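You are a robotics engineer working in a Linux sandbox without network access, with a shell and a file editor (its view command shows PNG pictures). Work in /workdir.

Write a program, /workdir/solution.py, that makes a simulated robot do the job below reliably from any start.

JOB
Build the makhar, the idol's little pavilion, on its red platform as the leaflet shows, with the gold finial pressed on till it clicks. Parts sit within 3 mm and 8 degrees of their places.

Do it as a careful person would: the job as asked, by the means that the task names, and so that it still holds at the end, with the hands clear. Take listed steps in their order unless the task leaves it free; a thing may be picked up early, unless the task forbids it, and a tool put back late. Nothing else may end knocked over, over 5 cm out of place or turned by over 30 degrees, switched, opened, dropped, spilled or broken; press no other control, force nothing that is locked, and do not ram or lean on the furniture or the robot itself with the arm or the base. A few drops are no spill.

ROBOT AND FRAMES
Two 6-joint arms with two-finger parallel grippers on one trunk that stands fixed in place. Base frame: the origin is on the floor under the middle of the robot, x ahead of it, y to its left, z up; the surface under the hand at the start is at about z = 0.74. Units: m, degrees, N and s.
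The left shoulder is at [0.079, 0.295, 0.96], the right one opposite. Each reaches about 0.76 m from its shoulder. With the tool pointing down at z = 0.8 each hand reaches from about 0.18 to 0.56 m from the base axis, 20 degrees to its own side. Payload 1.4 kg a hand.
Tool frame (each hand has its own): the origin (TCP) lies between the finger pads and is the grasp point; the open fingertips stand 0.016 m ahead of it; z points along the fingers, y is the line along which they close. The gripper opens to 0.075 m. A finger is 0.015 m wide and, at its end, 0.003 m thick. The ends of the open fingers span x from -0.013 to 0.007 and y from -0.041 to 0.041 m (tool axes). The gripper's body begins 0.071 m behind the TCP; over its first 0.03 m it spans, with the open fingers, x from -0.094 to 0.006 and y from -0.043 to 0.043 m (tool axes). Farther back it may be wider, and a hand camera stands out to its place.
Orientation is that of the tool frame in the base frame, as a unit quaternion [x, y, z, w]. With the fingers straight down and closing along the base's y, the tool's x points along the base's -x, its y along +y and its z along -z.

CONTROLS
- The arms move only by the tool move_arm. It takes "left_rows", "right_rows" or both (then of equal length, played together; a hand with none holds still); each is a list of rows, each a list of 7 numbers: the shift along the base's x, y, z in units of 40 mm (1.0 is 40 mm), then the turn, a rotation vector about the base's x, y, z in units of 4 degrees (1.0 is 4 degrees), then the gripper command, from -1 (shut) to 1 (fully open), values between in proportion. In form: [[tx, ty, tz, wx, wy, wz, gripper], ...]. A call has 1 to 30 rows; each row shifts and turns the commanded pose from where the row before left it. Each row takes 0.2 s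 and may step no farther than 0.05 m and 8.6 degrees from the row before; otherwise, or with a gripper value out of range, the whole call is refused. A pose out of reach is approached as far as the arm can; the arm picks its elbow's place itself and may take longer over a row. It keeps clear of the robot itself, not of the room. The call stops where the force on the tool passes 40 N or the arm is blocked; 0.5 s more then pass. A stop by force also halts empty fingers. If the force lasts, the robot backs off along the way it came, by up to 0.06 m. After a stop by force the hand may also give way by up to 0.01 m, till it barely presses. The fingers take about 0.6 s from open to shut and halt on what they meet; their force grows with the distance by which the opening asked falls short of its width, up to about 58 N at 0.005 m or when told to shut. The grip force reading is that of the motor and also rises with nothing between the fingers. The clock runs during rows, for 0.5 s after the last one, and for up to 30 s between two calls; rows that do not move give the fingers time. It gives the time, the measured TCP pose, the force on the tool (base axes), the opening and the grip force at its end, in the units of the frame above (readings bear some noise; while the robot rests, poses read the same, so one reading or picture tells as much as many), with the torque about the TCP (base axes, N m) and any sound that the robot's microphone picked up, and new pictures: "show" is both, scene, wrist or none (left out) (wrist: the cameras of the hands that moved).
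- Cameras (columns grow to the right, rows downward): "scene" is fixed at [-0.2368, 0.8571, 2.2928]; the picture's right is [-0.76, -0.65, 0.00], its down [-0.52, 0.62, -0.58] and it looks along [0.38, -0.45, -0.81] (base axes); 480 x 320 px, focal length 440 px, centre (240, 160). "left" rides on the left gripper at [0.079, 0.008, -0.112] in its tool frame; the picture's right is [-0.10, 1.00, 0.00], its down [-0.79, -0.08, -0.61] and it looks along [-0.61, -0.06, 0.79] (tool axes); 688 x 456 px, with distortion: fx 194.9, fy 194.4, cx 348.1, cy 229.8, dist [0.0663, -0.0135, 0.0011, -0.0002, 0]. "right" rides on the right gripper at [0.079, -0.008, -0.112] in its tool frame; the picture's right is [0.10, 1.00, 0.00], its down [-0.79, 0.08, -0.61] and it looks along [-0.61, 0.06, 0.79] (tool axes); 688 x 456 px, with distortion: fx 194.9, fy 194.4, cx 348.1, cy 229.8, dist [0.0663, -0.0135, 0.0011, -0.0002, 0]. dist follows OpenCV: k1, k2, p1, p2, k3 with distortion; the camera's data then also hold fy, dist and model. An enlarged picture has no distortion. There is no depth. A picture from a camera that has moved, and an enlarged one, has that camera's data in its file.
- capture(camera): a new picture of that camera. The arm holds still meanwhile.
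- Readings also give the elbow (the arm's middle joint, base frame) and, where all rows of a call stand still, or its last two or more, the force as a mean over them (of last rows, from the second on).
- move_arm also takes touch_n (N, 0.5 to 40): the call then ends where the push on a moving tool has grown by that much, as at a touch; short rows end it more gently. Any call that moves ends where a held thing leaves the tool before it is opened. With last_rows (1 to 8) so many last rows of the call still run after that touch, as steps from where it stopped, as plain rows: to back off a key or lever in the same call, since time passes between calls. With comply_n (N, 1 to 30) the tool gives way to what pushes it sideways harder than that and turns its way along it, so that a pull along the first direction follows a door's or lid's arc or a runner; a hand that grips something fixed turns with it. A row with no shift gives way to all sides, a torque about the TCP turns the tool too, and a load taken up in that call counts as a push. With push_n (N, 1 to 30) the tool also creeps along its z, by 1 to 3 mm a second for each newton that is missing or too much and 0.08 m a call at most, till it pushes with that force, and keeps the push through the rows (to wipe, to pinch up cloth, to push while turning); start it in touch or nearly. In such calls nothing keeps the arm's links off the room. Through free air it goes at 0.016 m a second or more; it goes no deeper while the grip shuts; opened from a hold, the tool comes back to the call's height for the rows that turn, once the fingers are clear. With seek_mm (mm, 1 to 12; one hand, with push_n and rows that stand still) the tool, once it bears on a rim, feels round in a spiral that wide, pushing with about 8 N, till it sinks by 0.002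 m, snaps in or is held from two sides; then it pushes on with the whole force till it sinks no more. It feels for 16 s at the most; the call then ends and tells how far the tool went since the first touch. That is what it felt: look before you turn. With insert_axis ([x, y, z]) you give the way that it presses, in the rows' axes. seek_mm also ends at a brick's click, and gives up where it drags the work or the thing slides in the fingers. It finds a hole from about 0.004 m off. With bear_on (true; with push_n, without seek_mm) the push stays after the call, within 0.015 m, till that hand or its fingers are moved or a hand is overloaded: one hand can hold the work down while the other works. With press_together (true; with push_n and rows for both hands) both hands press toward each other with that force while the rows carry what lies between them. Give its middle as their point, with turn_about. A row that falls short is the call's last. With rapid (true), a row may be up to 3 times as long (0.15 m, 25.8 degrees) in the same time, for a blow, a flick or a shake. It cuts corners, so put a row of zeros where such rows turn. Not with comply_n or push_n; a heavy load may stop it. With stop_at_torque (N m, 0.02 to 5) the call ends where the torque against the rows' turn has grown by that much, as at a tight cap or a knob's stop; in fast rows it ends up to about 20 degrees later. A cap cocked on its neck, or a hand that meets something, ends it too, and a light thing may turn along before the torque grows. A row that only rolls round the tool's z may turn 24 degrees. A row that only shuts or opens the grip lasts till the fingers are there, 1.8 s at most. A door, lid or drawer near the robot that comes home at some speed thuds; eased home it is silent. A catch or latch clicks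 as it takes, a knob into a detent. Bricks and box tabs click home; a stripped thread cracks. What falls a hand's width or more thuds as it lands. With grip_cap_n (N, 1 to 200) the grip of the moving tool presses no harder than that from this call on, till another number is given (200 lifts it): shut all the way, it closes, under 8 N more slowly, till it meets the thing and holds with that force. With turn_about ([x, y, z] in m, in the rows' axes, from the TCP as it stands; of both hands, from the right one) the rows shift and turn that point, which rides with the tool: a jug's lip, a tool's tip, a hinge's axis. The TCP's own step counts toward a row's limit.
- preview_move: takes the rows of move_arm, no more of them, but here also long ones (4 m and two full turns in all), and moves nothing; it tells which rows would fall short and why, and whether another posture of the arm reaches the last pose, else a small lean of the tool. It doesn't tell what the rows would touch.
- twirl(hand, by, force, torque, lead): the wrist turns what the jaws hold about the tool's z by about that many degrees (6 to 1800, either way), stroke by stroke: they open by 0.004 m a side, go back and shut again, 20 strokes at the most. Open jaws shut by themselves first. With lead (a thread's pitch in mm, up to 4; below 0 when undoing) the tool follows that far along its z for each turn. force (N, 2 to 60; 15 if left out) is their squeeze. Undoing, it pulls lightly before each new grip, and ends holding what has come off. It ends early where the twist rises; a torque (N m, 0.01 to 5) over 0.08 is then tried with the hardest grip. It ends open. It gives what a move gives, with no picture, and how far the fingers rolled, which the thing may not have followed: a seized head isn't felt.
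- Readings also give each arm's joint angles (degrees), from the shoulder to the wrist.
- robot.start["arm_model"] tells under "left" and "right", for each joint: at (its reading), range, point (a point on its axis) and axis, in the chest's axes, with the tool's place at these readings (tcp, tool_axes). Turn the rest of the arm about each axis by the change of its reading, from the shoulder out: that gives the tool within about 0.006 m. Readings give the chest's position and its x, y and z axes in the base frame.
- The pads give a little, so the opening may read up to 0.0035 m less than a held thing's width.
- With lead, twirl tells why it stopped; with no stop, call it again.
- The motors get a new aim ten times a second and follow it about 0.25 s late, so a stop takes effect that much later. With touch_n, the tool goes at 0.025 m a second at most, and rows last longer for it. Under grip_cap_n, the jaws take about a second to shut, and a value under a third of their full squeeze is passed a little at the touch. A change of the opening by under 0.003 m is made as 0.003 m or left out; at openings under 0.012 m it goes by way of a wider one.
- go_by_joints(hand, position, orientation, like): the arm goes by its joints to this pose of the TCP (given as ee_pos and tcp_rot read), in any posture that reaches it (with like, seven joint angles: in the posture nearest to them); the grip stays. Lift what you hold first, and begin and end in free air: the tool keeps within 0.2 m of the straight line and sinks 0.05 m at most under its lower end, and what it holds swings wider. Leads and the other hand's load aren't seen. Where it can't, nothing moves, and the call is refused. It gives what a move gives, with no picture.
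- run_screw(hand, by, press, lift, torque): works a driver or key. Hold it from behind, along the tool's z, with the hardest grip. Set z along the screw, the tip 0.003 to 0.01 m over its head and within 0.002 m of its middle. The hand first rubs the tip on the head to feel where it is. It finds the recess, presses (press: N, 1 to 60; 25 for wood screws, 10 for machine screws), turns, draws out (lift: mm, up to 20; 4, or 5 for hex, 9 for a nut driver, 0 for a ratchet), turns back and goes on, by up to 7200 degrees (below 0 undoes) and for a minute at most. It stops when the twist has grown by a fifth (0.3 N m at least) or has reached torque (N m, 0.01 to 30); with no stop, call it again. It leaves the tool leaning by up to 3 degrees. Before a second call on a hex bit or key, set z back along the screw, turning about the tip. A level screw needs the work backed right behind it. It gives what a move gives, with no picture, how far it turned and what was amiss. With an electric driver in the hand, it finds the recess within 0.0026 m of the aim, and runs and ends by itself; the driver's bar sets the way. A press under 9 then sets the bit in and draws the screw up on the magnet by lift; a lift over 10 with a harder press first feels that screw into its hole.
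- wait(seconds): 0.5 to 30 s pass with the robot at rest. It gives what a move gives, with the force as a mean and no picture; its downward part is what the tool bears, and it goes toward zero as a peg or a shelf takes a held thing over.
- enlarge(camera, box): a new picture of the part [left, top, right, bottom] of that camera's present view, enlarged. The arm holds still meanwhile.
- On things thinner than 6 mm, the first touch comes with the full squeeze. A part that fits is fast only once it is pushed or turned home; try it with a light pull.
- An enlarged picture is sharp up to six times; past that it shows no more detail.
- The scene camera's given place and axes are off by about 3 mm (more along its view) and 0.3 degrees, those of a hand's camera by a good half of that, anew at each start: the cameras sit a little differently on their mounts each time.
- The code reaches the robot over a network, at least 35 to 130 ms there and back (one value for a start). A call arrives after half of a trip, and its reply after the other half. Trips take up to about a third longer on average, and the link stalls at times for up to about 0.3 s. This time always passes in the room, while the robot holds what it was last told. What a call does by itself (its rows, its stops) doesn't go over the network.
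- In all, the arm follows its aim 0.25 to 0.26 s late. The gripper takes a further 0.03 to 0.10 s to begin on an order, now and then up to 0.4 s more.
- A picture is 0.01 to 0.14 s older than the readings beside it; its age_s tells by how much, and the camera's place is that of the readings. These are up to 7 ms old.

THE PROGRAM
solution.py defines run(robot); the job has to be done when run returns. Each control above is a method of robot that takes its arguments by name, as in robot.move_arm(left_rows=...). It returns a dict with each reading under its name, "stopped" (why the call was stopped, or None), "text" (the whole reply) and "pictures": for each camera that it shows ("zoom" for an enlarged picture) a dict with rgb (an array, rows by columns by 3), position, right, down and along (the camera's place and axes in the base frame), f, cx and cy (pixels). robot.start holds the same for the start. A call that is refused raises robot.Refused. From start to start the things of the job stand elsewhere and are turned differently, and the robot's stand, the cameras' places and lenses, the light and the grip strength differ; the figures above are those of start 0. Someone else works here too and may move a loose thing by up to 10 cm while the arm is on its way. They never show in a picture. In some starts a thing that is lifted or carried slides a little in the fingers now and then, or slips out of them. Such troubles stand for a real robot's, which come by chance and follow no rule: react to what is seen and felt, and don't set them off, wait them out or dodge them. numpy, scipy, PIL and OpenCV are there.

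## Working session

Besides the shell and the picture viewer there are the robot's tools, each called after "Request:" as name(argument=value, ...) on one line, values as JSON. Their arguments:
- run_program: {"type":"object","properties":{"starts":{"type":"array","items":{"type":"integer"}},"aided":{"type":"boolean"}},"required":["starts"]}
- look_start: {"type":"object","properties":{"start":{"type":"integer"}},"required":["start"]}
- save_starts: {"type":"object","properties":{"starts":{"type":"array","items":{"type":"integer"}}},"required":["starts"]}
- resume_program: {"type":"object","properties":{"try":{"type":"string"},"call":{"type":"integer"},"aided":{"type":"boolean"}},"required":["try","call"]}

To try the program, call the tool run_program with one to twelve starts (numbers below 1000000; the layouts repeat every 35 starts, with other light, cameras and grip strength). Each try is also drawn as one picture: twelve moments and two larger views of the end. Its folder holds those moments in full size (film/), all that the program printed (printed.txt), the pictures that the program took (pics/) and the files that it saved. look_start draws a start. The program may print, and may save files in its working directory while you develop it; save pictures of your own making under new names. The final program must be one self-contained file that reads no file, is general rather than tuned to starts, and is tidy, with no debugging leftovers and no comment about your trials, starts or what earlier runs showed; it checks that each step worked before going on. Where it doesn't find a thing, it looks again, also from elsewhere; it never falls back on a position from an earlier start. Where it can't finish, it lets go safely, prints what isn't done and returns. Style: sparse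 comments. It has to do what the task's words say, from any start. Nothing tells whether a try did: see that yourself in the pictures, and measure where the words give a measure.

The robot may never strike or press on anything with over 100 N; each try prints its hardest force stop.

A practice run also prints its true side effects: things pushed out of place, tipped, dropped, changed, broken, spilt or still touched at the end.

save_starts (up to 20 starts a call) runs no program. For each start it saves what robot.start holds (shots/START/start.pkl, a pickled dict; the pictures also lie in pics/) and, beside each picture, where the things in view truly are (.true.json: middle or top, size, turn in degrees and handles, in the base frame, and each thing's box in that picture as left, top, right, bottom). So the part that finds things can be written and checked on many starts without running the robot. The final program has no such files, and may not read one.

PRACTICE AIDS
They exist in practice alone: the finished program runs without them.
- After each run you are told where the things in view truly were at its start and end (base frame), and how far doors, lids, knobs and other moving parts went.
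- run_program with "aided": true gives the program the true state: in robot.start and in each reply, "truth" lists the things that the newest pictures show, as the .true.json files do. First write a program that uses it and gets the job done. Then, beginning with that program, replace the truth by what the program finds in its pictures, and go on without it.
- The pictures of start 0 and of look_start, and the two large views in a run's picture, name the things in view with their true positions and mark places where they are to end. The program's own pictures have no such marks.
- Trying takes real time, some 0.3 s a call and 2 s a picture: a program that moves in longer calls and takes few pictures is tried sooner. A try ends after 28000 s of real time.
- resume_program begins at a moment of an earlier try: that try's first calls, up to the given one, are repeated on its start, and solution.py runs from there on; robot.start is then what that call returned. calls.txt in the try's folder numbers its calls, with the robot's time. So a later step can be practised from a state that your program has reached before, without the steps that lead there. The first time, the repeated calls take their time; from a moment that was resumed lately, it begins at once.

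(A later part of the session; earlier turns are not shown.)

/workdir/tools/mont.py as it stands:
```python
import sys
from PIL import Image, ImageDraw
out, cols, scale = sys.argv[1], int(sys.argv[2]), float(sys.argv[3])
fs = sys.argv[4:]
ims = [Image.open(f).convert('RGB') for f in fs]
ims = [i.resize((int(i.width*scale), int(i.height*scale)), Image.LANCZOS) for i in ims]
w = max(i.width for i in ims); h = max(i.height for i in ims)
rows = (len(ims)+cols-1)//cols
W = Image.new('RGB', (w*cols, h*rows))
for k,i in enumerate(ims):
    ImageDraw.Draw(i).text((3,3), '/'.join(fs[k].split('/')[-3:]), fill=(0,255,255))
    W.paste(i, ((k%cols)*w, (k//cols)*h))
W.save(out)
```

View /tmp/a.png

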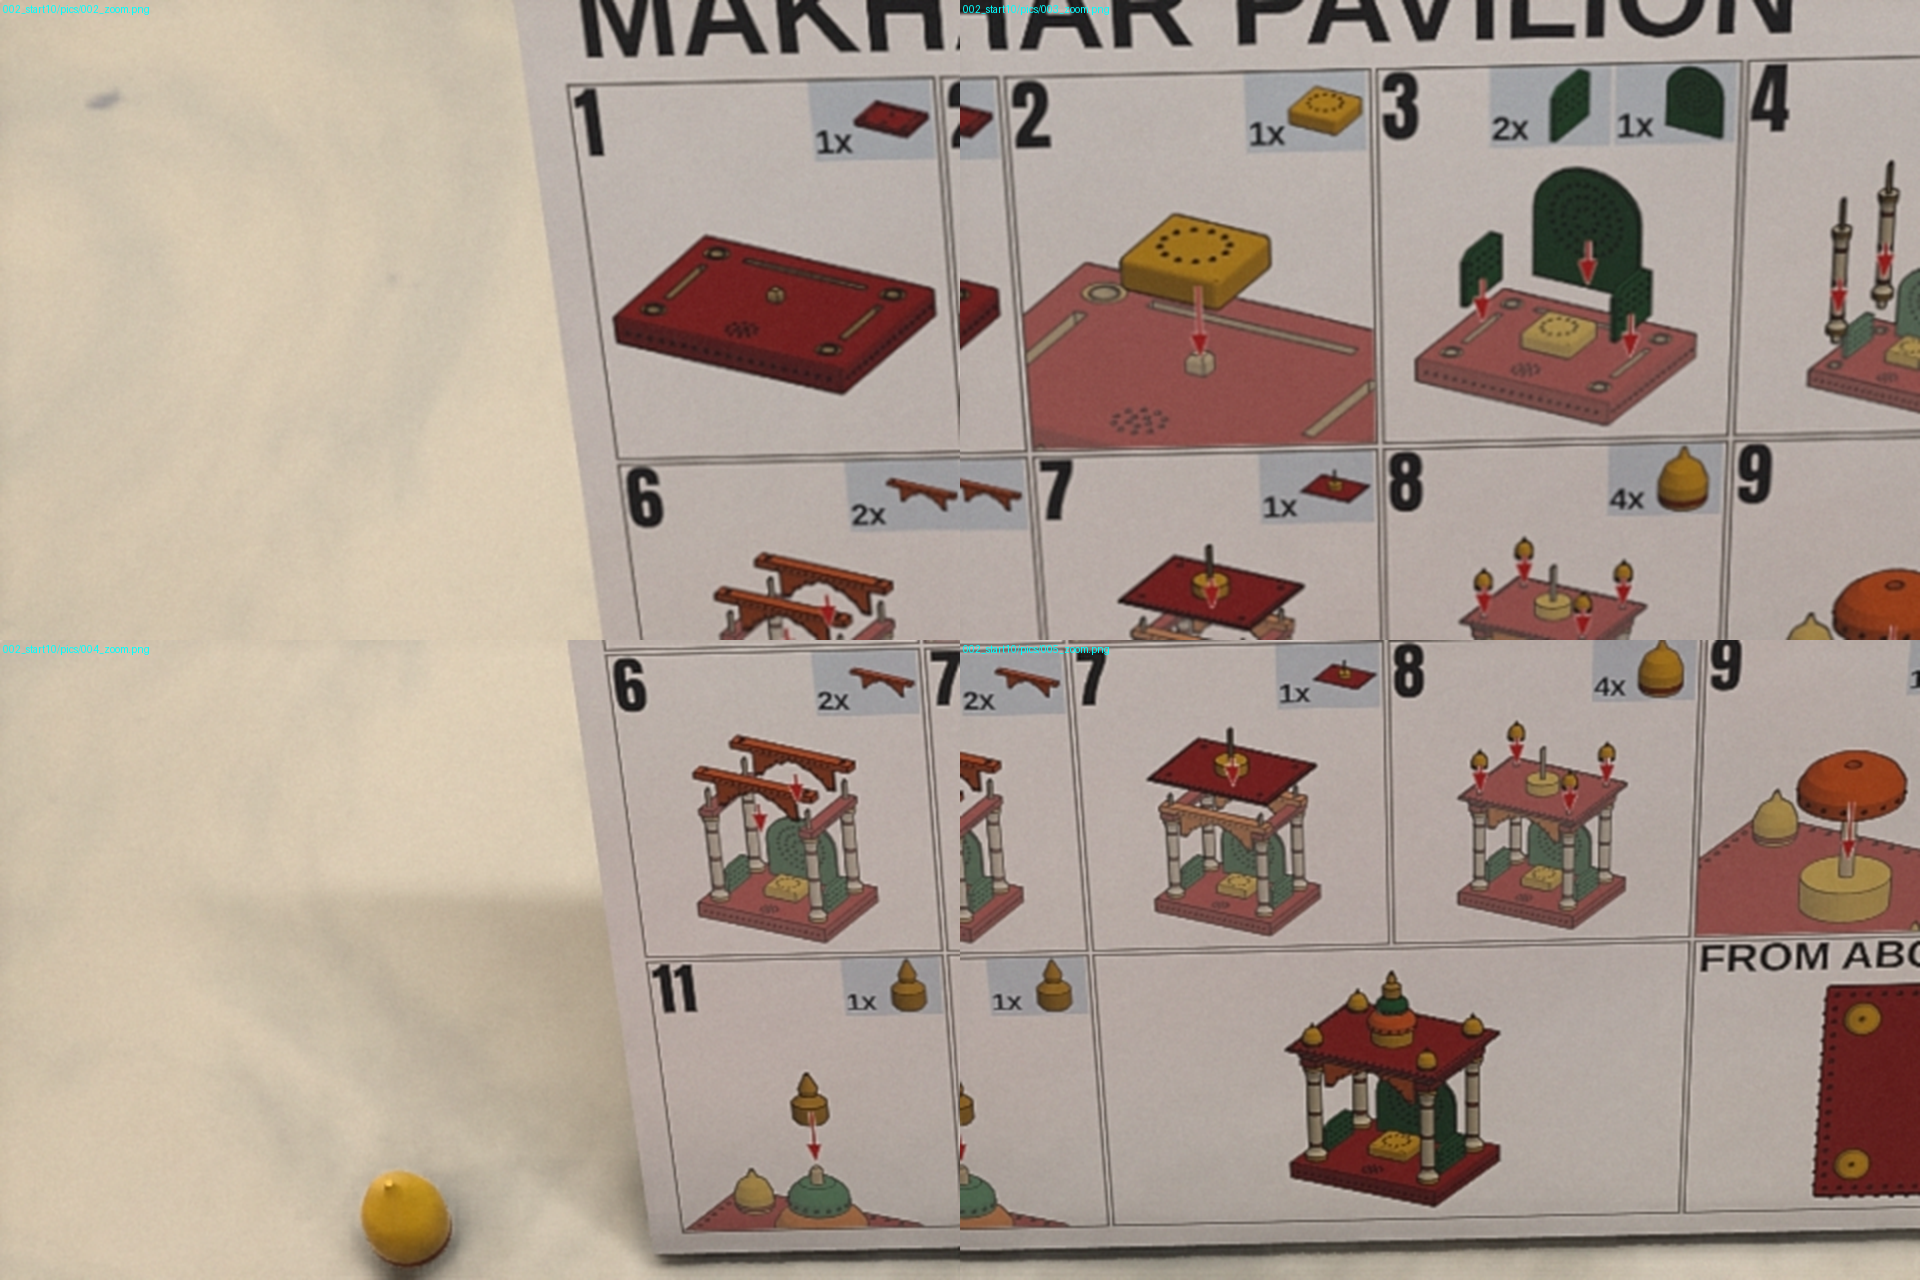

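View /tmp/b.png

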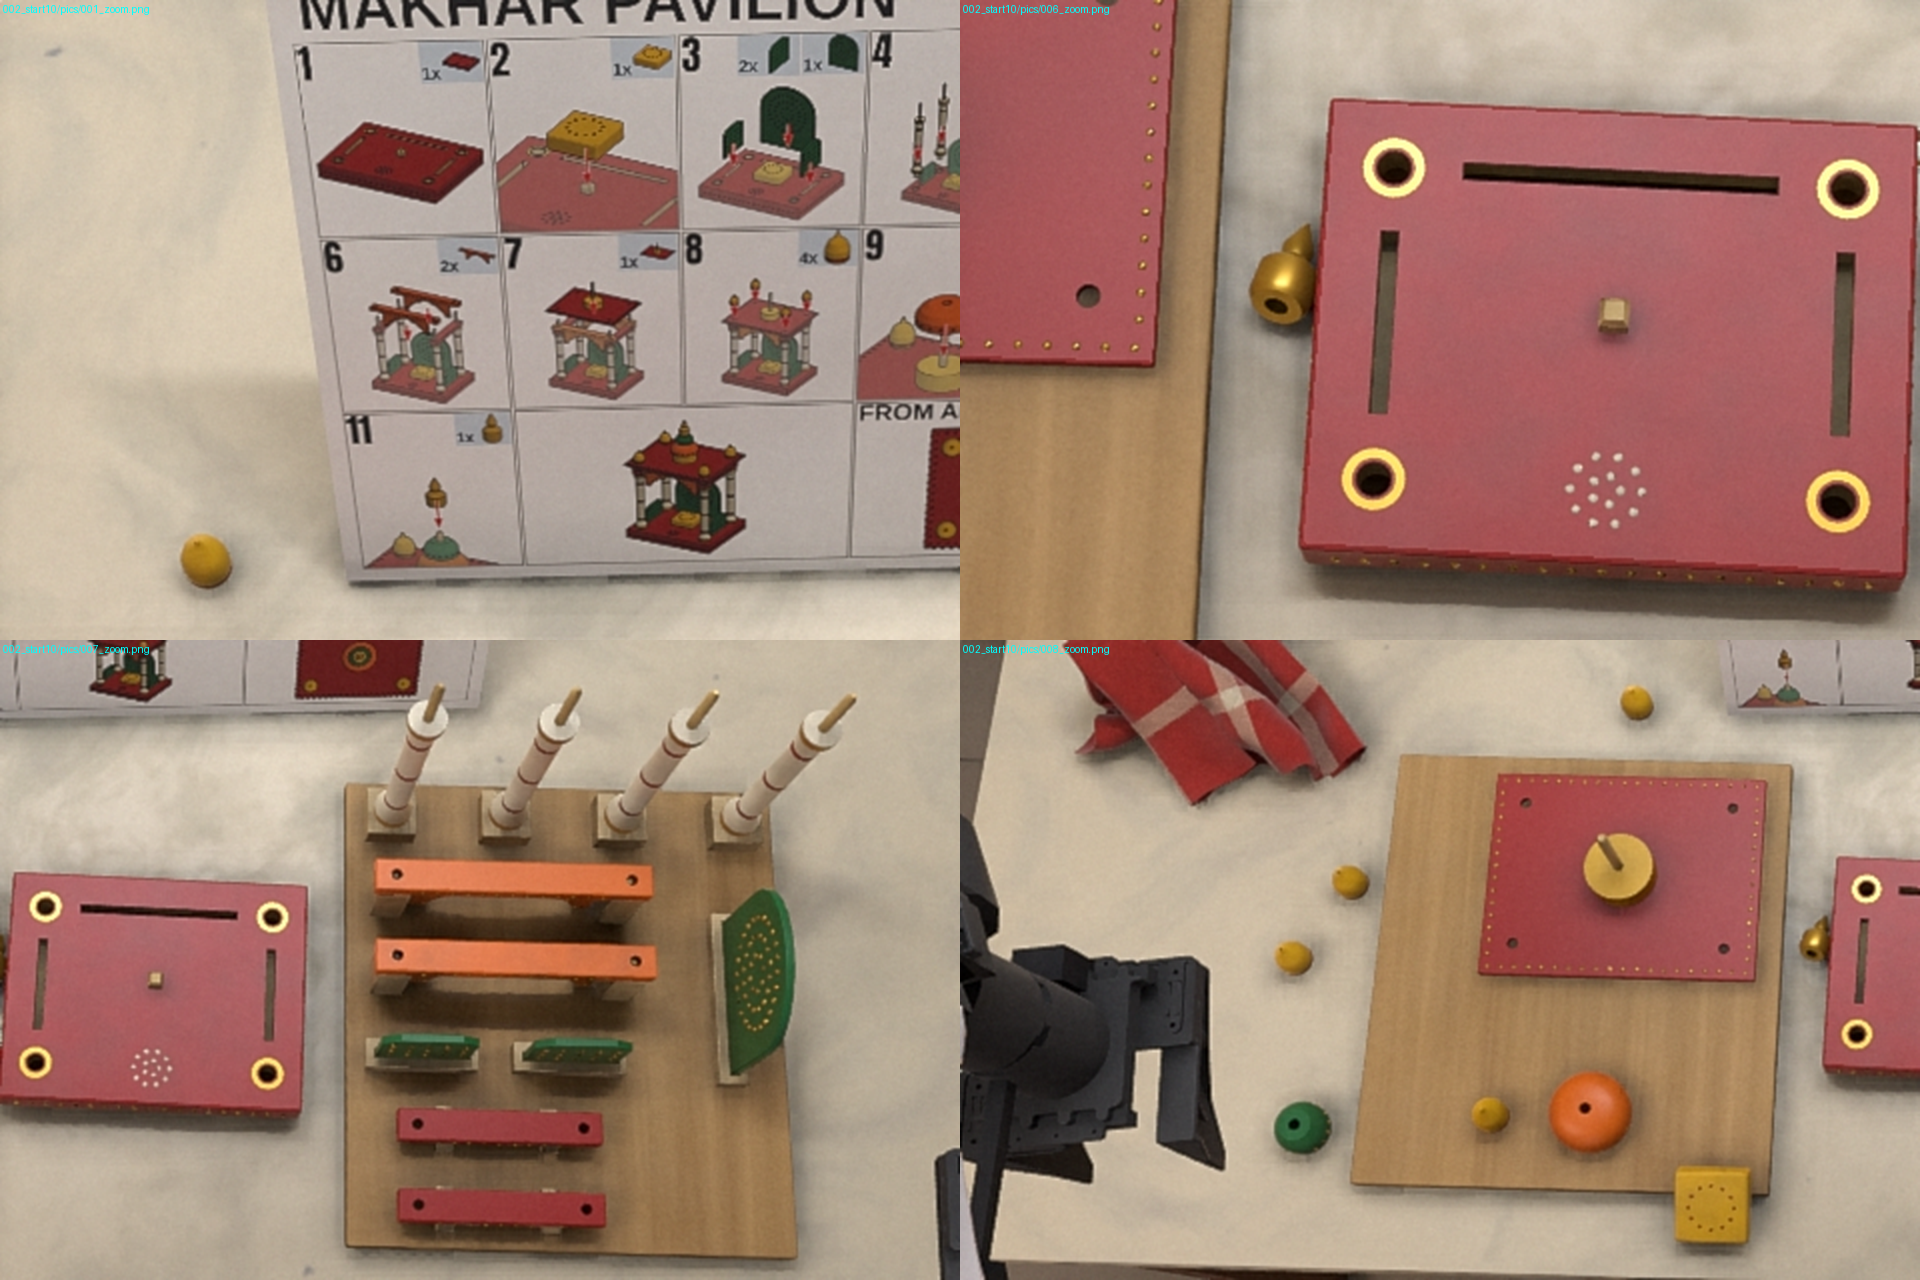

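```bash
cd /workdir
cat > solution.py <<'EOF'
import numpy as np, time, os, sys
def run(robot):
    print(os.getcwd(), sys.version, os.cpu_count())
    def show(tag, r, h='left'):
        print(tag, r['time_s'], r[h+'_ee_pos'], r[h+'_tcp_rot'], r[h+'_ft_force'], r[h+'_joint angles'], r[h+'_width'], r['stopped'])
    def mv(d, n=1, w=(0,0,0), g=1, **k):
        row=[x/40/n for x in d]+[x/4/n for x in w]+[g]
        t=time.time()
        r=robot.move_arm(left_rows=[row]*n, **k)
        show(f'{d} {w} n{n} rt{time.time()-t:.2f}', r)
        return r
    show('start', robot.start)
    r=mv((0,0,0)); print(r['text']); print(list(r.keys()))
    mv((0,0,0))
    mv((60,0,0),3)
    mv((0,0,0))
    for ax in range(3):
        for sgn in (1,-1):
            for i in range(8):
                d=[0,0,0]; d[ax]=sgn*1
                mv(tuple(d))
    for ax in range(3):
        for sgn in (1,-1,-1,1):
            d=[0,0,0]; d[ax]=sgn*20
            mv(tuple(d),2)
    r=robot.wait(seconds=3); show('wait',r); print(r['text'])
    r=robot.preview_move(left_rows=[[8,0,0,0,0,0,1]]); print(r)
    t=time.time(); r=robot.capture(camera='left'); print(time.time()-t, r['text'], list(r.keys()))
    t=time.time(); r=robot.enlarge(camera='left', box=[0,0,688,456]); print(time.time()-t, r['text'], list(r.keys()), r['pictures']['zoom']['rgb'].shape, {k:v for k,v in r['pictures']['zoom'].items() if k!='rgb'})
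    t=time.time(); r=robot.enlarge(camera='left', box=[230,150,460,303]); print(time.time()-t, r['text'], r['pictures']['zoom']['rgb'].shape, {k:v for k,v in r['pictures']['zoom'].items() if k!='rgb'})
    t=time.time(); r=robot.enlarge(camera='left', box=[30,150,145,226]); print(time.time()-t, r['text'], r['pictures']['zoom']['rgb'].shape, {k:v for k,v in r['pictures']['zoom'].items() if k!='rgb'})
    t=time.time(); r=robot.enlarge(camera='left', box=[300,100,400,300]); print(time.time()-t, r['text'], r['pictures']['zoom']['rgb'].shape, {k:v for k,v in r['pictures']['zoom'].items() if k!='rgb'})
    r=mv((0,0,0),g=-1,show='wrist'); print({k:v for k,v in r['pictures']['left'].items() if k!='rgb'})
    r=robot.enlarge(camera='left', box=[230,150,460,303])
EOF
```

```text
(no output)
```

Request:
run_program(starts=[0], aided=true)

```text
start 0: the program ran to its end; ended at 57 s after 73 calls; force stops 0; side effects: none; picture: runs/004_start0/film.png
truly, at the start (base frame, m): red platform middle [0.49, 0.071, 0.759], turned -92.0 degrees; yellow seat middle [0.322, 0.242, 0.761], turned -16.0 degrees; green back panel middle [0.483, -0.335, 0.812], turned 0.0 degrees; green railing middle [0.438, -0.125, 0.779], turned -90.0 degrees; green railing middle [0.438, -0.225, 0.779], turned -90.0 degrees; cream pillar middle [0.61, -0.345, 0.859], turned -90.0 degrees; cream pillar middle [0.61, -0.265, 0.859], turned -90.0 degrees; cream pillar middle [0.61, -0.185, 0.859], turned -90.0 degrees; cream pillar middle [0.61, -0.105, 0.859], turned -90.0 degrees; red beam middle [0.334, -0.175, 0.766], turned -90.0 degrees; orange arch middle [0.493, -0.18, 0.783], turned -90.0 degrees; red beam middle [0.388, -0.175, 0.766], turned -90.0 degrees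; orange arch middle [0.549, -0.18, 0.783], turned -90.0 degrees; red roof middle [0.543, 0.315, 0.794], turned -90.0 degrees; yellow corner dome middle [0.345, 0.467, 0.768], turned 77.0 degrees; yellow corner dome middle [0.47, 0.474, 0.768], turned -78.0 degrees
truly, at the end (base frame, m): red platform middle [0.49, 0.071, 0.759], turned -92.0 degrees; yellow seat middle [0.322, 0.242, 0.761], turned -16.0 degrees; green back panel middle [0.483, -0.335, 0.812], turned 0.0 degrees; green railing middle [0.438, -0.125, 0.779], turned -90.0 degrees; green railing middle [0.438, -0.225, 0.779], turned -90.0 degrees; cream pillar middle [0.61, -0.345, 0.859], turned -90.0 degrees; cream pillar middle [0.61, -0.265, 0.859], turned -90.0 degrees; cream pillar middle [0.61, -0.185, 0.859], turned -90.0 degrees; cream pillar middle [0.61, -0.105, 0.859], turned -90.0 degrees; red beam middle [0.334, -0.175, 0.766], turned -90.0 degrees; orange arch middle [0.493, -0.18, 0.783], turned -90.0 degrees; red beam middle [0.388, -0.175, 0.766], turned -90.0 degrees; orange arch middle [0.549, -0.18, 0.783], turned -90.0 degrees; red roof middle [0.543, 0.315, 0.794], turned -90.0 degrees; yellow corner dome middle [0.345, 0.467, 0.768], turned 77.0 degrees; yellow corner dome middle [0.47, 0.474, 0.768], turned -78.0 degrees
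name': 'orange arch', 'centre': [0.549, -0.18, 0.783], 'size': [0.184, 0.022, 0.053], 'yaw': -90.0, 'tilt': 0, 'foot_top_z': [0.757, 0.81]}, {'name': 'red roof', 'centre': [0.543, 0.315, 0.794], 'size': [0.204, 0.158, 0.084], 'yaw': -90.0, 'tilt': 0, 'foot_top_z': [0.752, 0.836]}, {'name': 'yellow corner dome', 'centre': [0.345, 0.467, 0.768], 'size': [0.024, 0.024, 0.032], 'yaw': 77.0, 'tilt': 0, 'foot_top_z': [0.752, 0.784]}, {'name': 'yellow corner dome', 'centre': [0.47, 0.474, 0.768], 'size': [0.024, 0.024, 0.032], 'yaw': -78.0, 'tilt': 0, 'foot_top_z': [0.752, 0.784]}], 'pictures': {}}
0.949073076248169 taken ['stopped', 'text', 'taken', 'truth', 'pictures']
0.5093483924865723 1.03 times; it has an f, cx and cy of its own ['stopped', 'text', '1.03 times; it has an f, cx and cy of its own', 'truth', 'pictures'] (452, 688, 3) {'position': array([0.3106, 0.2238, 1.0948]), 'right': array([ 0.0969,  0.9952, -0.0139]), 'down': array([ 0.7875, -0.0682,  0.6126]), 'along': array([ 0.6087, -0.0702, -0.7903]), 'f': 200.5, 'cx': 349.1, 'cy': 230.1, 'age_s': 0.031}
0.4337301254272461 2.98 times; it has an f, cx and cy of its own (452, 688, 3) {'position': array([0.3106, 0.2238, 1.0948]), 'right': array([ 0.0969,  0.9952, -0.0139]), 'down': array([ 0.7875, -0.0682,  0.6126]), 'along': array([ 0.6087, -0.0702, -0.7903]), 'f': 580.3, 'cx': 352.4, 'cy': 235.9, 'age_s': 0.048}
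0.43308568000793457 6.28 times; it has an f, cx and cy of its own (452, 688, 3) {'position': array([0.3106, 0.2238, 1.0948]), 'right': array([ 0.0969,  0.9952, -0.0139]), 'down': array([ 0.7875, -0.0681,  0.6126]), 'along': array([ 0.6087, -0.0702, -0.7903]), 'f': 1223.0, 'cx': 1869.1, 'cy': 476.2, 'age_s': 0.051}
0.43201780319213867 2.30 times; it has an f, cx and cy of its own (452, 688, 3) {'position': array([0.3106, 0.2238, 1.0948]), 'right': array([ 0.0969,  0.9952, -0.0139]), 'down': array([ 0.7875, -0.0681,  0.6126]), 'along': array([ 0.6087, -0.0702, -0.7903]), 'f': 448.0, 'cx': 339.6, 'cy': 292.1, 'age_s': 0.021}
(0, 0, 0) (0, 0, 0) n1 rt1.12 57.0 [0.3897, 0.215, 0.983] [0.0, 1.0, -0.007, -0.002] [0.3, -0.5, 0.0] [12.5, 25.1, 0.0, 73.2, 81.7, 89.2, 12.5] 0.0 None
{'position': array([0.3101, 0.2243, 1.0958]), 'right': array([ 0.0978,  0.9951, -0.0142]), 'down': array([ 0.7886, -0.0688,  0.611 ]), 'along': array([ 0.607 , -0.071 , -0.7914]), 'f': 194.9, 'cx': 348.1, 'cy': 229.8, 'fy': 194.4, 'dist': array([ 0.0663, -0.0135,  0.0011, -0.0002,  0.    ]), 'model': 'radial', 'age_s': 0.022}
```

```bash
cd /workdir && cat runs/*_start0/printed.txt | cut -c1-700
```

```text
/workdir/runs/004_start0 3.13.15 (main, Aug  5 2026, 12:25:43) [GCC 15.3.0] 2
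start 0.0 [0.3302, 0.2148, 0.9857] [0.002, 1.0, -0.008, 0.003] [0.1, 1.0, 0.7] [14.8, 11.3, 0.0, 90.9, 77.4, 89.2, 14.6] 0.0751 None
(0, 0, 0) (0, 0, 0) n1 rt0.48 0.8 [0.3302, 0.2149, 0.9858] [0.001, 1.0, -0.008, 0.003] [0.0, 0.3, -0.2] [14.8, 11.2, 0.0, 90.9, 77.4, 89.2, 14.6] 0.0751 None
time_s: 0.8
left_ee_pos: [0.3302, 0.2149, 0.9858]
left_tcp_rot: [0.001, 1.0, -0.008, 0.003]
left_ft_force: [0.0, 0.3, -0.2]
left_mean force: [0.53, 0.0, 0.02]
left_torque: [0.01, -0.05, 0.03]
left_width: 0.0751
left_finger_force: 0.1
left_joint angles: [14.8, 11.2, 0.0, 90.9, 77.4, 89.2, 14.6]
left_elbow: [0.1291, 0.282, 1.2191]
right_ee_pos: [0.2776, -0.4442, 1.0256]
right_tcp_rot: [0.002, 1.0, -0.005, -0.001]
right_ft_force: [-0.6, -0.2, -0.2]
right_mean force: [0.18, 0.0, 0.43]
right_torque: [-0.02, 0.02, 0.03]
right_width: 0.0751
right_finger_force: 0.1
right_joint angles: [-28.6, 6.3, 0.0, 87.5, 85.9, 90.5, -28.4]
right_elbow: [0.1031, -0.323, 1.2221]
left joints allow a turn about the tool's z of: [140.0, -100.0]
chest position: [-0.0002, 0.0001, 0.9599]
chest axes: [[1.0, 0.0, 0.0], [0.0, 1.0, 0.0], [0.0, 0.0, 1.0]]
['stopped', 'text', 'time_s', 'left_ee_pos', 'left_tcp_rot', 'left_ft_force', 'left_mean force', 'left_torque', 'left_width', 'left_finger_force', 'left_joint angles', 'left_elbow', 'right_ee_pos', 'right_tcp_rot', 'right_ft_force', 'right_mean force', 'right_torque', 'right_width', 'right_finger_force', 'right_joint angles', 'right_elbow', "left joints allow a turn about the tool's z of", 'chest position', 'chest axes', 'truth', 'pictures']
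(0, 0, 0) (0, 0, 0) n1 rt0.43 1.5 [0.3302, 0.2149, 0.9858] [0.001, 1.0, -0.008, 0.003] [0.6, 0.1, 0.5] [14.8, 11.2, 0.0, 90.9, 77.4, 89.2, 14.6] 0.0751 None
(60, 0, 0) (0, 0, 0) n3 rt0.69 2.7 [0.3896, 0.2129, 0.9872] [0.0, 1.0, -0.009, 0.008] [-9.2, 1.0, -5.0] [12.8, 24.3, 0.0, 73.2, 81.4, 89.2, 12.8] 0.0751 None
(0, 0, 0) (0, 0, 0) n1 rt0.44 3.5 [0.3901, 0.2128, 0.9871] [0.0, 1.0, -0.009, 0.008] [-6.3, 1.5, -2.3] [12.8, 24.3, 0.0, 73.2, 81.4, 89.2, 12.8] 0.0751 None
(1, 0, 0) (0, 0, 0) n1 rt0.45 4.2 [0.3912, 0.2126, 0.9868] [0.0, 1.0, -0.008, 0.007] [-5.6, 0.8, -2.8] [12.8, 24.7, 0.0, 72.7, 81.6, 89.2, 12.8] 0.0751 None
(1, 0, 0) (0, 0, 0) n1 rt0.41 5.0 [0.3913, 0.2126, 0.9868] [0.0, 1.0, -0.009, 0.007] [-5.1, 0.8, -2.9] [12.8, 24.7, 0.0, 72.7, 81.6, 89.2, 12.8] 0.0751 None
(1, 0, 0) (0, 0, 0) n1 rt0.45 5.8 [0.3931, 0.2132, 0.9869] [-0.001, 1.0, -0.008, 0.007] [-6.2, 0.8, -3.3] [12.6, 25.1, 0.0, 72.1, 81.8, 89.2, 12.7] 0.0751 None
(1, 0, 0) (0, 0, 0) n1 rt0.57 6.7 [0.3937, 0.213, 0.9868] [-0.001, 1.0, -0.008, 0.007] [-8.1, 0.5, -4.3] [12.6, 25.4, 0.0, 71.8, 81.9, 89.3, 12.7] 0.0751 None
(1, 0, 0) (0, 0, 0) n1 rt0.40 7.4 [0.3939, 0.213, 0.9869] [-0.001, 1.0, -0.009, 0.007] [-4.8, 0.5, -3.0] [12.6, 25.4, 0.0, 71.8, 81.8, 89.3, 12.7] 0.0751 None
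(1, 0, 0) (0, 0, 0) n1 rt0.40 8.2 [0.3956, 0.2136, 0.987] [-0.001, 1.0, -0.008, 0.007] [-5.7, 0.2, -2.5] [12.5, 25.8, 0.0, 71.1, 82.1, 89.3, 12.6] 0.0751 None
(1, 0, 0) (0, 0, 0) n1 rt0.42 8.9 [0.3963, 0.2134, 0.987] [-0.001, 1.0, -0.008, 0.006] [-6.5, 1.4, -3.1] [12.5, 26.1, 0.0, 70.7, 82.3, 89.3, 12.6] 0.0751 None
(1, 0, 0) (0, 0, 0) n1 rt0.40 9.7 [0.3974, 0.2131, 0.9873] [-0.001, 1.0, -0.008, 0.006] [-5.7, 0.5, -2.7] [12.5, 26.3, 0.0, 70.4, 82.4, 89.3, 12.6] 0.0751 None
(-1, 0, 0) (0, 0, 0) n1 rt0.40 10.4 [0.3975, 0.2131, 0.9873] [-0.001, 1.0, -0.008, 0.007] [-3.4, 0.7, -2.4] [12.5, 26.2, 0.0, 70.4, 82.4, 89.3, 12.6] 0.0751 None
(-1, 0, 0) (0, 0, 0) n1 rt0.41 11.2 [0.3979, 0.2133, 0.9874] [0.0, 1.0, -0.009, 0.008] [1.1, -0.6, 1.0] [12.5, 26.2, 0.0, 70.4, 82.3, 89.3, 12.5] 0.0751 None
(-1, 0, 0) (0, 0, 0) n1 rt0.56 12.0 [0.3976, 0.2133, 0.9873] [0.0, 1.0, -0.008, 0.007] [2.3, -1.1, 1.5] [12.5, 26.2, 0.0, 70.4, 82.4, 89.3, 12.5] 0.0751 None
(-1, 0, 0) (0, 0, 0) n1 rt0.42 12.8 [0.396, 0.2139, 0.9857] [0.0, 1.0, -0.008, 0.003] [2.9, -1.3, 1.1] [12.4, 26.2, 0.0, 70.8, 82.4, 89.3, 12.5] 0.0751 None
(-1, 0, 0) (0, 0, 0) n1 rt0.41 13.5 [0.3941, 0.2142, 0.984] [0.0, 1.0, -0.007, 0.0] [5.9, -1.3, 3.2] [12.5, 26.2, 0.0, 71.4, 82.3, 89.3, 12.5] 0.0751 None
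(-1, 0, 0) (0, 0, 0) n1 rt0.39 14.3 [0.3927, 0.2142, 0.9828] [0.0, 1.0, -0.006, -0.003] [4.5, -1.6, 1.7] [12.5, 26.2, 0.0, 71.7, 82.4, 89.3, 12.5] 0.0751 None
(-1, 0, 0) (0, 0, 0) n1 rt0.38 15.1 [0.3913, 0.2145, 0.9828] [0.0, 1.0, -0.006, -0.004] [5.5, -0.6, 3.1] [12.5, 25.9, 0.0, 72.1, 82.3, 89.3, 12.5] 0.0751 None
(-1, 0, 0) (0, 0, 0) n1 rt0.40 15.8 [0.3897, 0.2143, 0.9828] [0.0, 1.0, -0.005, -0.005] [6.5, -1.8, 2.5] [12.6, 25.7, 0.0, 72.5, 82.3, 89.2, 12.5] 0.0751 None
(0, 1, 0) (0, 0, 0) n1 rt0.41 16.6 [0.3898, 0.2151, 0.9828] [0.0, 1.0, -0.005, -0.005] [5.5, -0.7, 1.5] [12.5, 25.6, 0.0, 72.6, 82.2, 89.3, 12.5] 0.0751 None
(0, 1, 0) (0, 0, 0) n1 rt0.57 17.4 [0.3896, 0.2154, 0.9828] [0.0, 1.0, -0.005, -0.005] [5.1, -2.4, 2.2] [12.4, 25.6, 0.0, 72.7, 82.2, 89.3, 12.5] 0.0751 None
(0, 1, 0) (0, 0, 0) n1 rt0.42 18.1 [0.3895, 0.2159, 0.9825] [0.0, 1.0, -0.005, -0.005] [4.1, -1.4, 2.3] [12.3, 25.6, 0.0, 72.7, 82.3, 89.3, 12.4] 0.0751 None
(0, 1, 0) (0, 0, 0) n1 rt0.43 18.9 [0.3896, 0.2168, 0.9827] [0.0, 1.0, -0.005, -0.005] [3.4, -2.2, 1.8] [12.2, 25.6, 0.0, 72.7, 82.2, 89.3, 12.3] 0.0751 None
(0, 1, 0) (0, 0, 0) n1 rt0.46 19.7 [0.3896, 0.2183, 0.9827] [-0.001, 1.0, -0.005, -0.005] [7.2, -2.2, 2.0] [12.0, 25.4, 0.0, 72.9, 82.2, 89.3, 12.1] 0.0751 None
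(0, 1, 0) (0, 0, 0) n1 rt0.44 20.4 [0.39, 0.2192, 0.9827] [-0.001, 1.0, -0.005, -0.005] [6.3, -1.6, 2.6] [11.9, 25.4, 0.0, 72.9, 82.2, 89.3, 11.9] 0.0751 None
(0, 1, 0) (0, 0, 0) n1 rt0.42 21.2 [0.3896, 0.2206, 0.9825] [-0.001, 1.0, -0.005, -0.005] [4.7, -2.9, 2.2] [11.7, 25.3, 0.0, 73.1, 82.1, 89.3, 11.8] 0.0751 None
(0, 1, 0) (0, 0, 0) n1 rt0.44 22.1 [0.3898, 0.2215, 0.9825] [-0.001, 1.0, -0.005, -0.005] [3.6, -1.4, 1.5] [11.5, 25.3, 0.0, 73.1, 82.1, 89.3, 11.6] 0.0751 None
(0, -1, 0) (0, 0, 0) n1 rt0.55 22.8 [0.3897, 0.2214, 0.9825] [-0.001, 1.0, -0.005, -0.005] [3.8, -1.0, 1.6] [11.6, 25.3, 0.0, 73.1, 82.1, 89.3, 11.6] 0.0751 None
(0, -1, 0) (0, 0, 0) n1 rt0.40 23.6 [0.3895, 0.2208, 0.9827] [0.0, 1.0, -0.005, -0.005] [3.8, 0.1, 1.4] [11.7, 25.3, 0.0, 73.1, 82.1, 89.3, 11.7] 0.0751 None
(0, -1, 0) (0, 0, 0) n1 rt0.40 24.4 [0.3892, 0.2202, 0.9827] [0.001, 1.0, -0.005, -0.006] [1.6, -0.5, 0.5] [11.8, 25.3, 0.0, 73.1, 82.2, 89.3, 11.7] 0.0751 None
(0, -1, 0) (0, 0, 0) n1 rt0.41 25.1 [0.3891, 0.2198, 0.9827] [0.001, 1.0, -0.005, -0.006] [1.8, 0.8, 0.9] [11.8, 25.3, 0.0, 73.1, 82.1, 89.3, 11.7] 0.0751 None
(0, -1, 0) (0, 0, 0) n1 rt0.41 25.9 [0.3892, 0.2198, 0.9827] [0.001, 1.0, -0.005, -0.005] [2.1, -1.0, 0.8] [11.8, 25.3, 0.0, 73.1, 82.1, 89.3, 11.7] 0.0751 None
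(0, -1, 0) (0, 0, 0) n1 rt0.39 26.6 [0.3892, 0.2189, 0.9828] [0.002, 1.0, -0.005, -0.005] [1.7, 1.2, 0.0] [12.0, 25.3, 0.0, 73.1, 82.1, 89.3, 11.7] 0.0751 None
(0, -1, 0) (0, 0, 0) n1 rt0.39 27.4 [0.3887, 0.2181, 0.9824] [0.003, 1.0, -0.005, -0.006] [-3.8, 0.4, -3.3] [12.1, 25.3, 0.0, 73.0, 82.2, 89.3, 11.8] 0.0751 None
(0, -1, 0) (0, 0, 0) n1 rt0.53 28.2 [0.3889, 0.2172, 0.9829] [0.003, 1.0, -0.005, -0.005] [-1.0, 0.7, -1.2] [12.3, 25.3, 0.0, 73.0, 82.2, 89.3, 11.9] 0.0751 None
(0, 0, 1) (0, 0, 0) n1 rt0.42 28.9 [0.3893, 0.2165, 0.9838] [0.003, 1.0, -0.006, -0.004] [3.0, 0.6, 0.1] [12.3, 25.3, 0.0, 72.9, 82.2, 89.2, 12.0] 0.0751 None
(0, 0, 1) (0, 0, 0) n1 rt0.41 29.7 [0.3894, 0.2163, 0.9841] [0.003, 1.0, -0.006, -0.003] [-3.4, 1.1, -2.3] [12.3, 25.3, 0.0, 72.7, 82.2, 89.2, 12.0] 0.0751 None
(0, 0, 1) (0, 0, 0) n1 rt0.42 30.4 [0.3895, 0.2164, 0.9842] [0.003, 1.0, -0.006, -0.003] [-1.4, 0.6, -1.7] [12.3, 25.3, 0.0, 72.7, 82.2, 89.2, 12.0] 0.0751 None
(0, 0, 1) (0, 0, 0) n1 rt0.43 31.2 [0.3891, 0.2161, 0.9842] [0.003, 1.0, -0.006, -0.003] [-1.5, 1.0, -1.5] [12.4, 25.3, 0.0, 72.7, 82.3, 89.2, 12.0] 0.0751 None
(0, 0, 1) (0, 0, 0) n1 rt0.43 31.9 [0.3904, 0.2158, 0.986] [0.004, 1.0, -0.007, -0.001] [3.9, 0.2, 0.1] [12.4, 25.3, 0.0, 72.2, 82.4, 89.2, 12.0] 0.0751 None
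(0, 0, 1) (0, 0, 0) n1 rt0.41 32.7 [0.39, 0.216, 0.9869] [0.003, 1.0, -0.006, -0.002] [-2.6, 2.0, -2.2] [12.4, 25.3, 0.0, 72.0, 82.7, 89.2, 12.0] 0.0751 None
(0, 0, 1) (0, 0, 0) n1 rt0.51 33.5 [0.3901, 0.2161, 0.9887] [0.003, 1.0, -0.006, -0.001] [-2.3, 0.6, -1.9] [12.4, 25.3, 0.0, 71.6, 83.0, 89.2, 12.0] 0.0751 None
(0, 0, 1) (0, 0, 0) n1 rt0.40 34.2 [0.3904, 0.2161, 0.9908] [0.003, 1.0, -0.007, 0.0] [-5.7, 0.9, -4.0] [12.3, 25.3, 0.0, 71.1, 83.5, 89.2, 12.0] 0.0751 None
(0, 0, -1) (0, 0, 0) n1 rt0.45 35.0 [0.3909, 0.2159, 0.9909] [0.003, 1.0, -0.007, 0.002] [3.7, 0.0, 1.0] [12.3, 25.3, 0.0, 71.1, 83.3, 89.2, 12.0] 0.0751 None
(0, 0, -1) (0, 0, 0) n1 rt0.42 35.8 [0.3909, 0.2162, 0.9907] [0.003, 1.0, -0.007, 0.001] [-3.4, 1.2, -2.0] [12.3, 25.3, 0.0, 71.1, 83.3, 89.2, 12.0] 0.0751 None
(0, 0, -1) (0, 0, 0) n1 rt0.43 36.5 [0.3908, 0.2157, 0.9906] [0.003, 1.0, -0.007, 0.002] [2.0, 0.3, 0.1] [12.4, 25.3, 0.0, 71.1, 83.3, 89.2, 12.0] 0.0751 None
(0, 0, -1) (0, 0, 0) n1 rt0.42 37.3 [0.391, 0.2156, 0.9905] [0.003, 1.0, -0.007, 0.002] [1.4, 0.2, 0.7] [12.4, 25.3, 0.0, 71.1, 83.2, 89.2, 12.0] 0.0751 None
(0, 0, -1) (0, 0, 0) n1 rt0.43 38.0 [0.3914, 0.2154, 0.9899] [0.003, 1.0, -0.007, 0.002] [2.6, -0.7, 2.3] [12.4, 25.3, 0.0, 71.3, 83.1, 89.2, 12.0] 0.0751 None
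(0, 0, -1) (0, 0, 0) n1 rt0.56 38.8 [0.3904, 0.2156, 0.9882] [0.004, 1.0, -0.007, 0.0] [5.6, -1.4, 3.7] [12.4, 25.3, 0.0, 71.7, 82.9, 89.2, 12.0] 0.0751 None
(0, 0, -1) (0, 0, 0) n1 rt0.41 39.5 [0.3904, 0.2158, 0.9863] [0.003, 1.0, -0.006, -0.001] [0.5, -0.2, 0.5] [12.4, 25.3, 0.0, 72.1, 82.5, 89.2, 12.0] 0.0751 None
(0, 0, -1) (0, 0, 0) n1 rt0.39 40.3 [0.3902, 0.2157, 0.985] [0.003, 1.0, -0.006, -0.001] [4.4, -1.3, 2.1] [12.4, 25.3, 0.0, 72.5, 82.2, 89.2, 12.0] 0.0751 None
(20, 0, 0) (0, 0, 0) n2 rt0.48 41.3 [0.4091, 0.2138, 0.9861] [0.001, 1.0, -0.008, 0.008] [-10.5, 1.9, -5.0] [12.1, 29.1, 0.0, 66.3, 83.5, 89.3, 11.9] 0.0751 None
(-20, 0, 0) (0, 0, 0) n2 rt0.52 42.2 [0.3907, 0.2154, 0.9834] [0.003, 1.0, -0.006, -0.005] [10.4, -2.0, 3.5] [12.4, 25.8, 0.0, 72.2, 82.4, 89.2, 12.1] 0.0751 None
(-20, 0, 0) (0, 0, 0) n2 rt0.54 43.2 [0.3711, 0.2166, 0.9837] [0.003, 1.0, -0.006, -0.005] [7.1, -0.2, 2.6] [12.9, 21.1, 0.0, 78.8, 80.6, 89.2, 12.6] 0.0751 None
(20, 0, 0) (0, 0, 0) n2 rt0.67 44.1 [0.3896, 0.2145, 0.9862] [0.001, 1.0, -0.008, 0.007] [-6.9, 2.3, -3.6] [12.6, 24.2, 0.0, 73.6, 81.2, 89.2, 12.5] 0.0751 None
(0, 20, 0) (0, 0, 0) n2 rt0.60 45.1 [0.3933, 0.2327, 0.9861] [-0.001, 1.0, -0.008, 0.008] [3.0, -0.5, 0.6] [9.8, 24.1, 0.0, 73.7, 81.1, 89.3, 9.9] 0.0751 None
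(0, -20, 0) (0, 0, 0) n2 rt0.56 46.0 [0.3901, 0.2174, 0.9858] [0.003, 1.0, -0.008, 0.007] [-1.4, -0.3, -0.3] [12.2, 24.2, 0.0, 73.7, 81.2, 89.3, 11.8] 0.0751 None
(0, -20, 0) (0, 0, 0) n2 rt0.63 47.0 [0.3891, 0.1964, 0.9854] [0.004, 1.0, -0.009, 0.006] [-6.2, 2.5, -1.4] [15.2, 25.2, 0.0, 72.3, 81.6, 89.2, 14.8] 0.0751 None
(0, 20, 0) (0, 0, 0) n2 rt0.61 48.0 [0.3904, 0.2134, 0.9829] [0.0, 1.0, -0.007, 0.001] [4.8, -1.0, 0.9] [12.7, 25.1, 0.0, 73.1, 81.5, 89.2, 12.7] 0.0751 None
(0, 0, 20) (0, 0, 0) n2 rt0.54 49.0 [0.3893, 0.2141, 1.0051] [-0.001, 1.0, -0.008, 0.004] [-6.3, 0.3, -4.2] [12.6, 25.2, 0.0, 67.9, 86.2, 89.2, 12.7] 0.0751 None
(0, 0, -20) (0, 0, 0) n2 rt0.72 50.0 [0.3905, 0.2138, 0.9865] [-0.001, 1.0, -0.007, 0.001] [3.5, -1.0, 3.1] [12.6, 25.1, 0.0, 72.3, 82.3, 89.2, 12.7] 0.0751 None
(0, 0, -20) (0, 0, 0) n2 rt0.51 51.0 [0.3897, 0.2138, 0.9654] [-0.001, 1.0, -0.006, -0.003] [3.8, -1.5, 2.4] [12.6, 25.2, 0.0, 77.2, 77.9, 89.2, 12.7] 0.0751 None
(0, 0, 20) (0, 0, 0) n2 rt0.53 51.9 [0.3896, 0.2142, 0.9817] [0.0, 1.0, -0.006, -0.001] [-1.6, 0.0, -3.2] [12.6, 25.1, 0.0, 73.4, 81.5, 89.2, 12.6] 0.0751 None
wait 55.5 [0.3899, 0.2142, 0.982] [-0.001, 1.0, -0.007, -0.001] [-2.2, 0.4, -1.8] [12.6, 25.1, 0.0, 73.3, 81.4, 89.2, 12.6] 0.0751 None
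time_s: 55.5
left_ee_pos: [0.3899, 0.2142, 0.982]
left_tcp_rot: [-0.001, 1.0, -0.007, -0.001]
left_ft_force: [-2.2, 0.4, -1.8]
left_mean force: [-1.54, -0.14, -2.06]
left_torque: [0.0, -0.06, 0.06]
left_width: 0.0751
left_finger_force: 0.0
left_joint angles: [12.6, 25.1, 0.0, 73.3, 81.4, 89.2, 12.6]
left_elbow: [0.1891, 0.2712, 1.1991]
right_ee_pos: [0.2775, -0.4442, 1.0256]
right_tcp_rot: [0.002, 1.0, -0.005, -0.001]
right_ft_force: [0.6, 0.3, -0.8]
right_mean force: [-0.08, 0.04, 0.04]
right_torque: [-0.02, -0.02, 0.02]
right_width: 0.0751
right_finger_force: 0.0
right_joint angles: [-28.6, 6.3, 0.0, 87.5, 85.9, 90.5, -28.4]
right_elbow: [0.1031, -0.323, 1.2221]
chest position: [-0.0002, 0.0001, 0.9599]
chest axes: [[1.0, 0.0, 0.0], [0.0, 1.0, 0.0], [0.0, 0.0, 1.0]]
{'stopped': None, 'text': 'left hand would fall short: row 1 (row 1: joint 4 at its end (1 is at the shoulder); short by 0.276 m and 0.0 degrees; no clear posture reaches the last pose from here)', 'left hand would fall short': 'row 1 (row 1: joint 4 at its end (1 is at the shoulder); short by 0.276 m and 0.0 degrees; no clear posture reaches the last pose from here)', 'truth': [{'name': 'red platform', 'centre': [0.49, 0.071, 0.759], 'size': [0.204, 0.16, 0.038], 'yaw': -92.0, 'tilt': 0, 'foot_top_z': [0.74, 0.778]}, {'name': 'yellow seat', 'centre': [0.322, 0.242, 0.761], 'size': [0.052, 0.052, 0.018], 'yaw': -16.0, 'tilt': 0, 'foot_top_z': [0.752, 0.77]}, {'name': 'green back panel', 'cen
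0.949073076248169 taken ['stopped', 'text', 'taken', 'truth', 'pictures']
0.5093483924865723 1.03 times; it has an f, cx and cy of its own ['stopped', 'text', '1.03 times; it has an f, cx and cy of its own', 'truth', 'pictures'] (452, 688, 3) {'position': array([0.3106, 0.2238, 1.0948]), 'right': array([ 0.0969,  0.9952, -0.0139]), 'down': array([ 0.7875, -0.0682,  0.6126]), 'along': array([ 0.6087, -0.0702, -0.7903]), 'f': 200.5, 'cx': 349.1, 'cy': 230.1, 'age_s': 0.031}
0.4337301254272461 2.98 times; it has an f, cx and cy of its own (452, 688, 3) {'position': array([0.3106, 0.2238, 1.0948]), 'right': array([ 0.0969,  0.9952, -0.0139]), 'down': array([ 0.7875, -0.0682,  0.6126]), 'along': array([ 0.6087, -0.0702, -0.7903]), 'f': 580.3, 'cx': 352.4, 'cy': 235.9, 'age_s': 0.048}
0.43308568000793457 6.28 times; it has an f, cx and cy of its own (452, 688, 3) {'position': array([0.3106, 0.2238, 1.0948]), 'right': array([ 0.0969,  0.9952, -0.0139]), 'down': array([ 0.7875, -0.0681,  0.6126]), 'along': array([ 0.6087, -0.0702, -0.7903]), 'f': 1223.0, 'cx': 1869.1, 'cy': 476.2, 'age_s': 0.051}
0.43201780319213867 2.30 times; it has an f, cx and cy of its own (452, 688, 3) {'position': array([0.3106, 0.2238, 1.0948]), 'right': array([ 0.0969,  0.9952, -0.0139]), 'down': array([ 0.7875, -0.0681,  0.6126]), 'along': array([ 0.6087, -0.0702, -0.7903]), 'f': 448.0, 'cx': 339.6, 'cy': 292.1, 'age_s': 0.021}
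(0, 0, 0) (0, 0, 0) n1 rt1.12 57.0 [0.3897, 0.215, 0.983] [0.0, 1.0, -0.007, -0.002] [0.3, -0.5, 0.0] [12.5, 25.1, 0.0, 73.2, 81.7, 89.2, 12.5] 0.0 None
{'position': array([0.3101, 0.2243, 1.0958]), 'right': array([ 0.0978,  0.9951, -0.0142]), 'down': array([ 0.7886, -0.0688,  0.611 ]), 'along': array([ 0.607 , -0.071 , -0.7914]), 'f': 194.9, 'cx': 348.1, 'cy': 229.8, 'fy': 194.4, 'dist': array([ 0.0663, -0.0135,  0.0011, -0.0002,  0.    ]), 'model': 'radial', 'age_s': 0.022}
```

```bash
cd /workdir && ls runs/004_start0/pics | grep png; python3 tools/mont.py /tmp/a.png 2 1 runs/004_start0/pics/00[2-4]_zoom.png runs/004_start0/pics/007_zoom.png 2>&1 | tail -1
```

```text
000_left.png
000_right.png
000_scene.png
077_left.png
078_zoom.png
079_zoom.png
080_zoom.png
081_zoom.png
082_left.png
083_zoom.png
FileNotFoundError: [Errno 2] No such file or directory: 'runs/004_start0/pics/00[2-4]_zoom.png'
```

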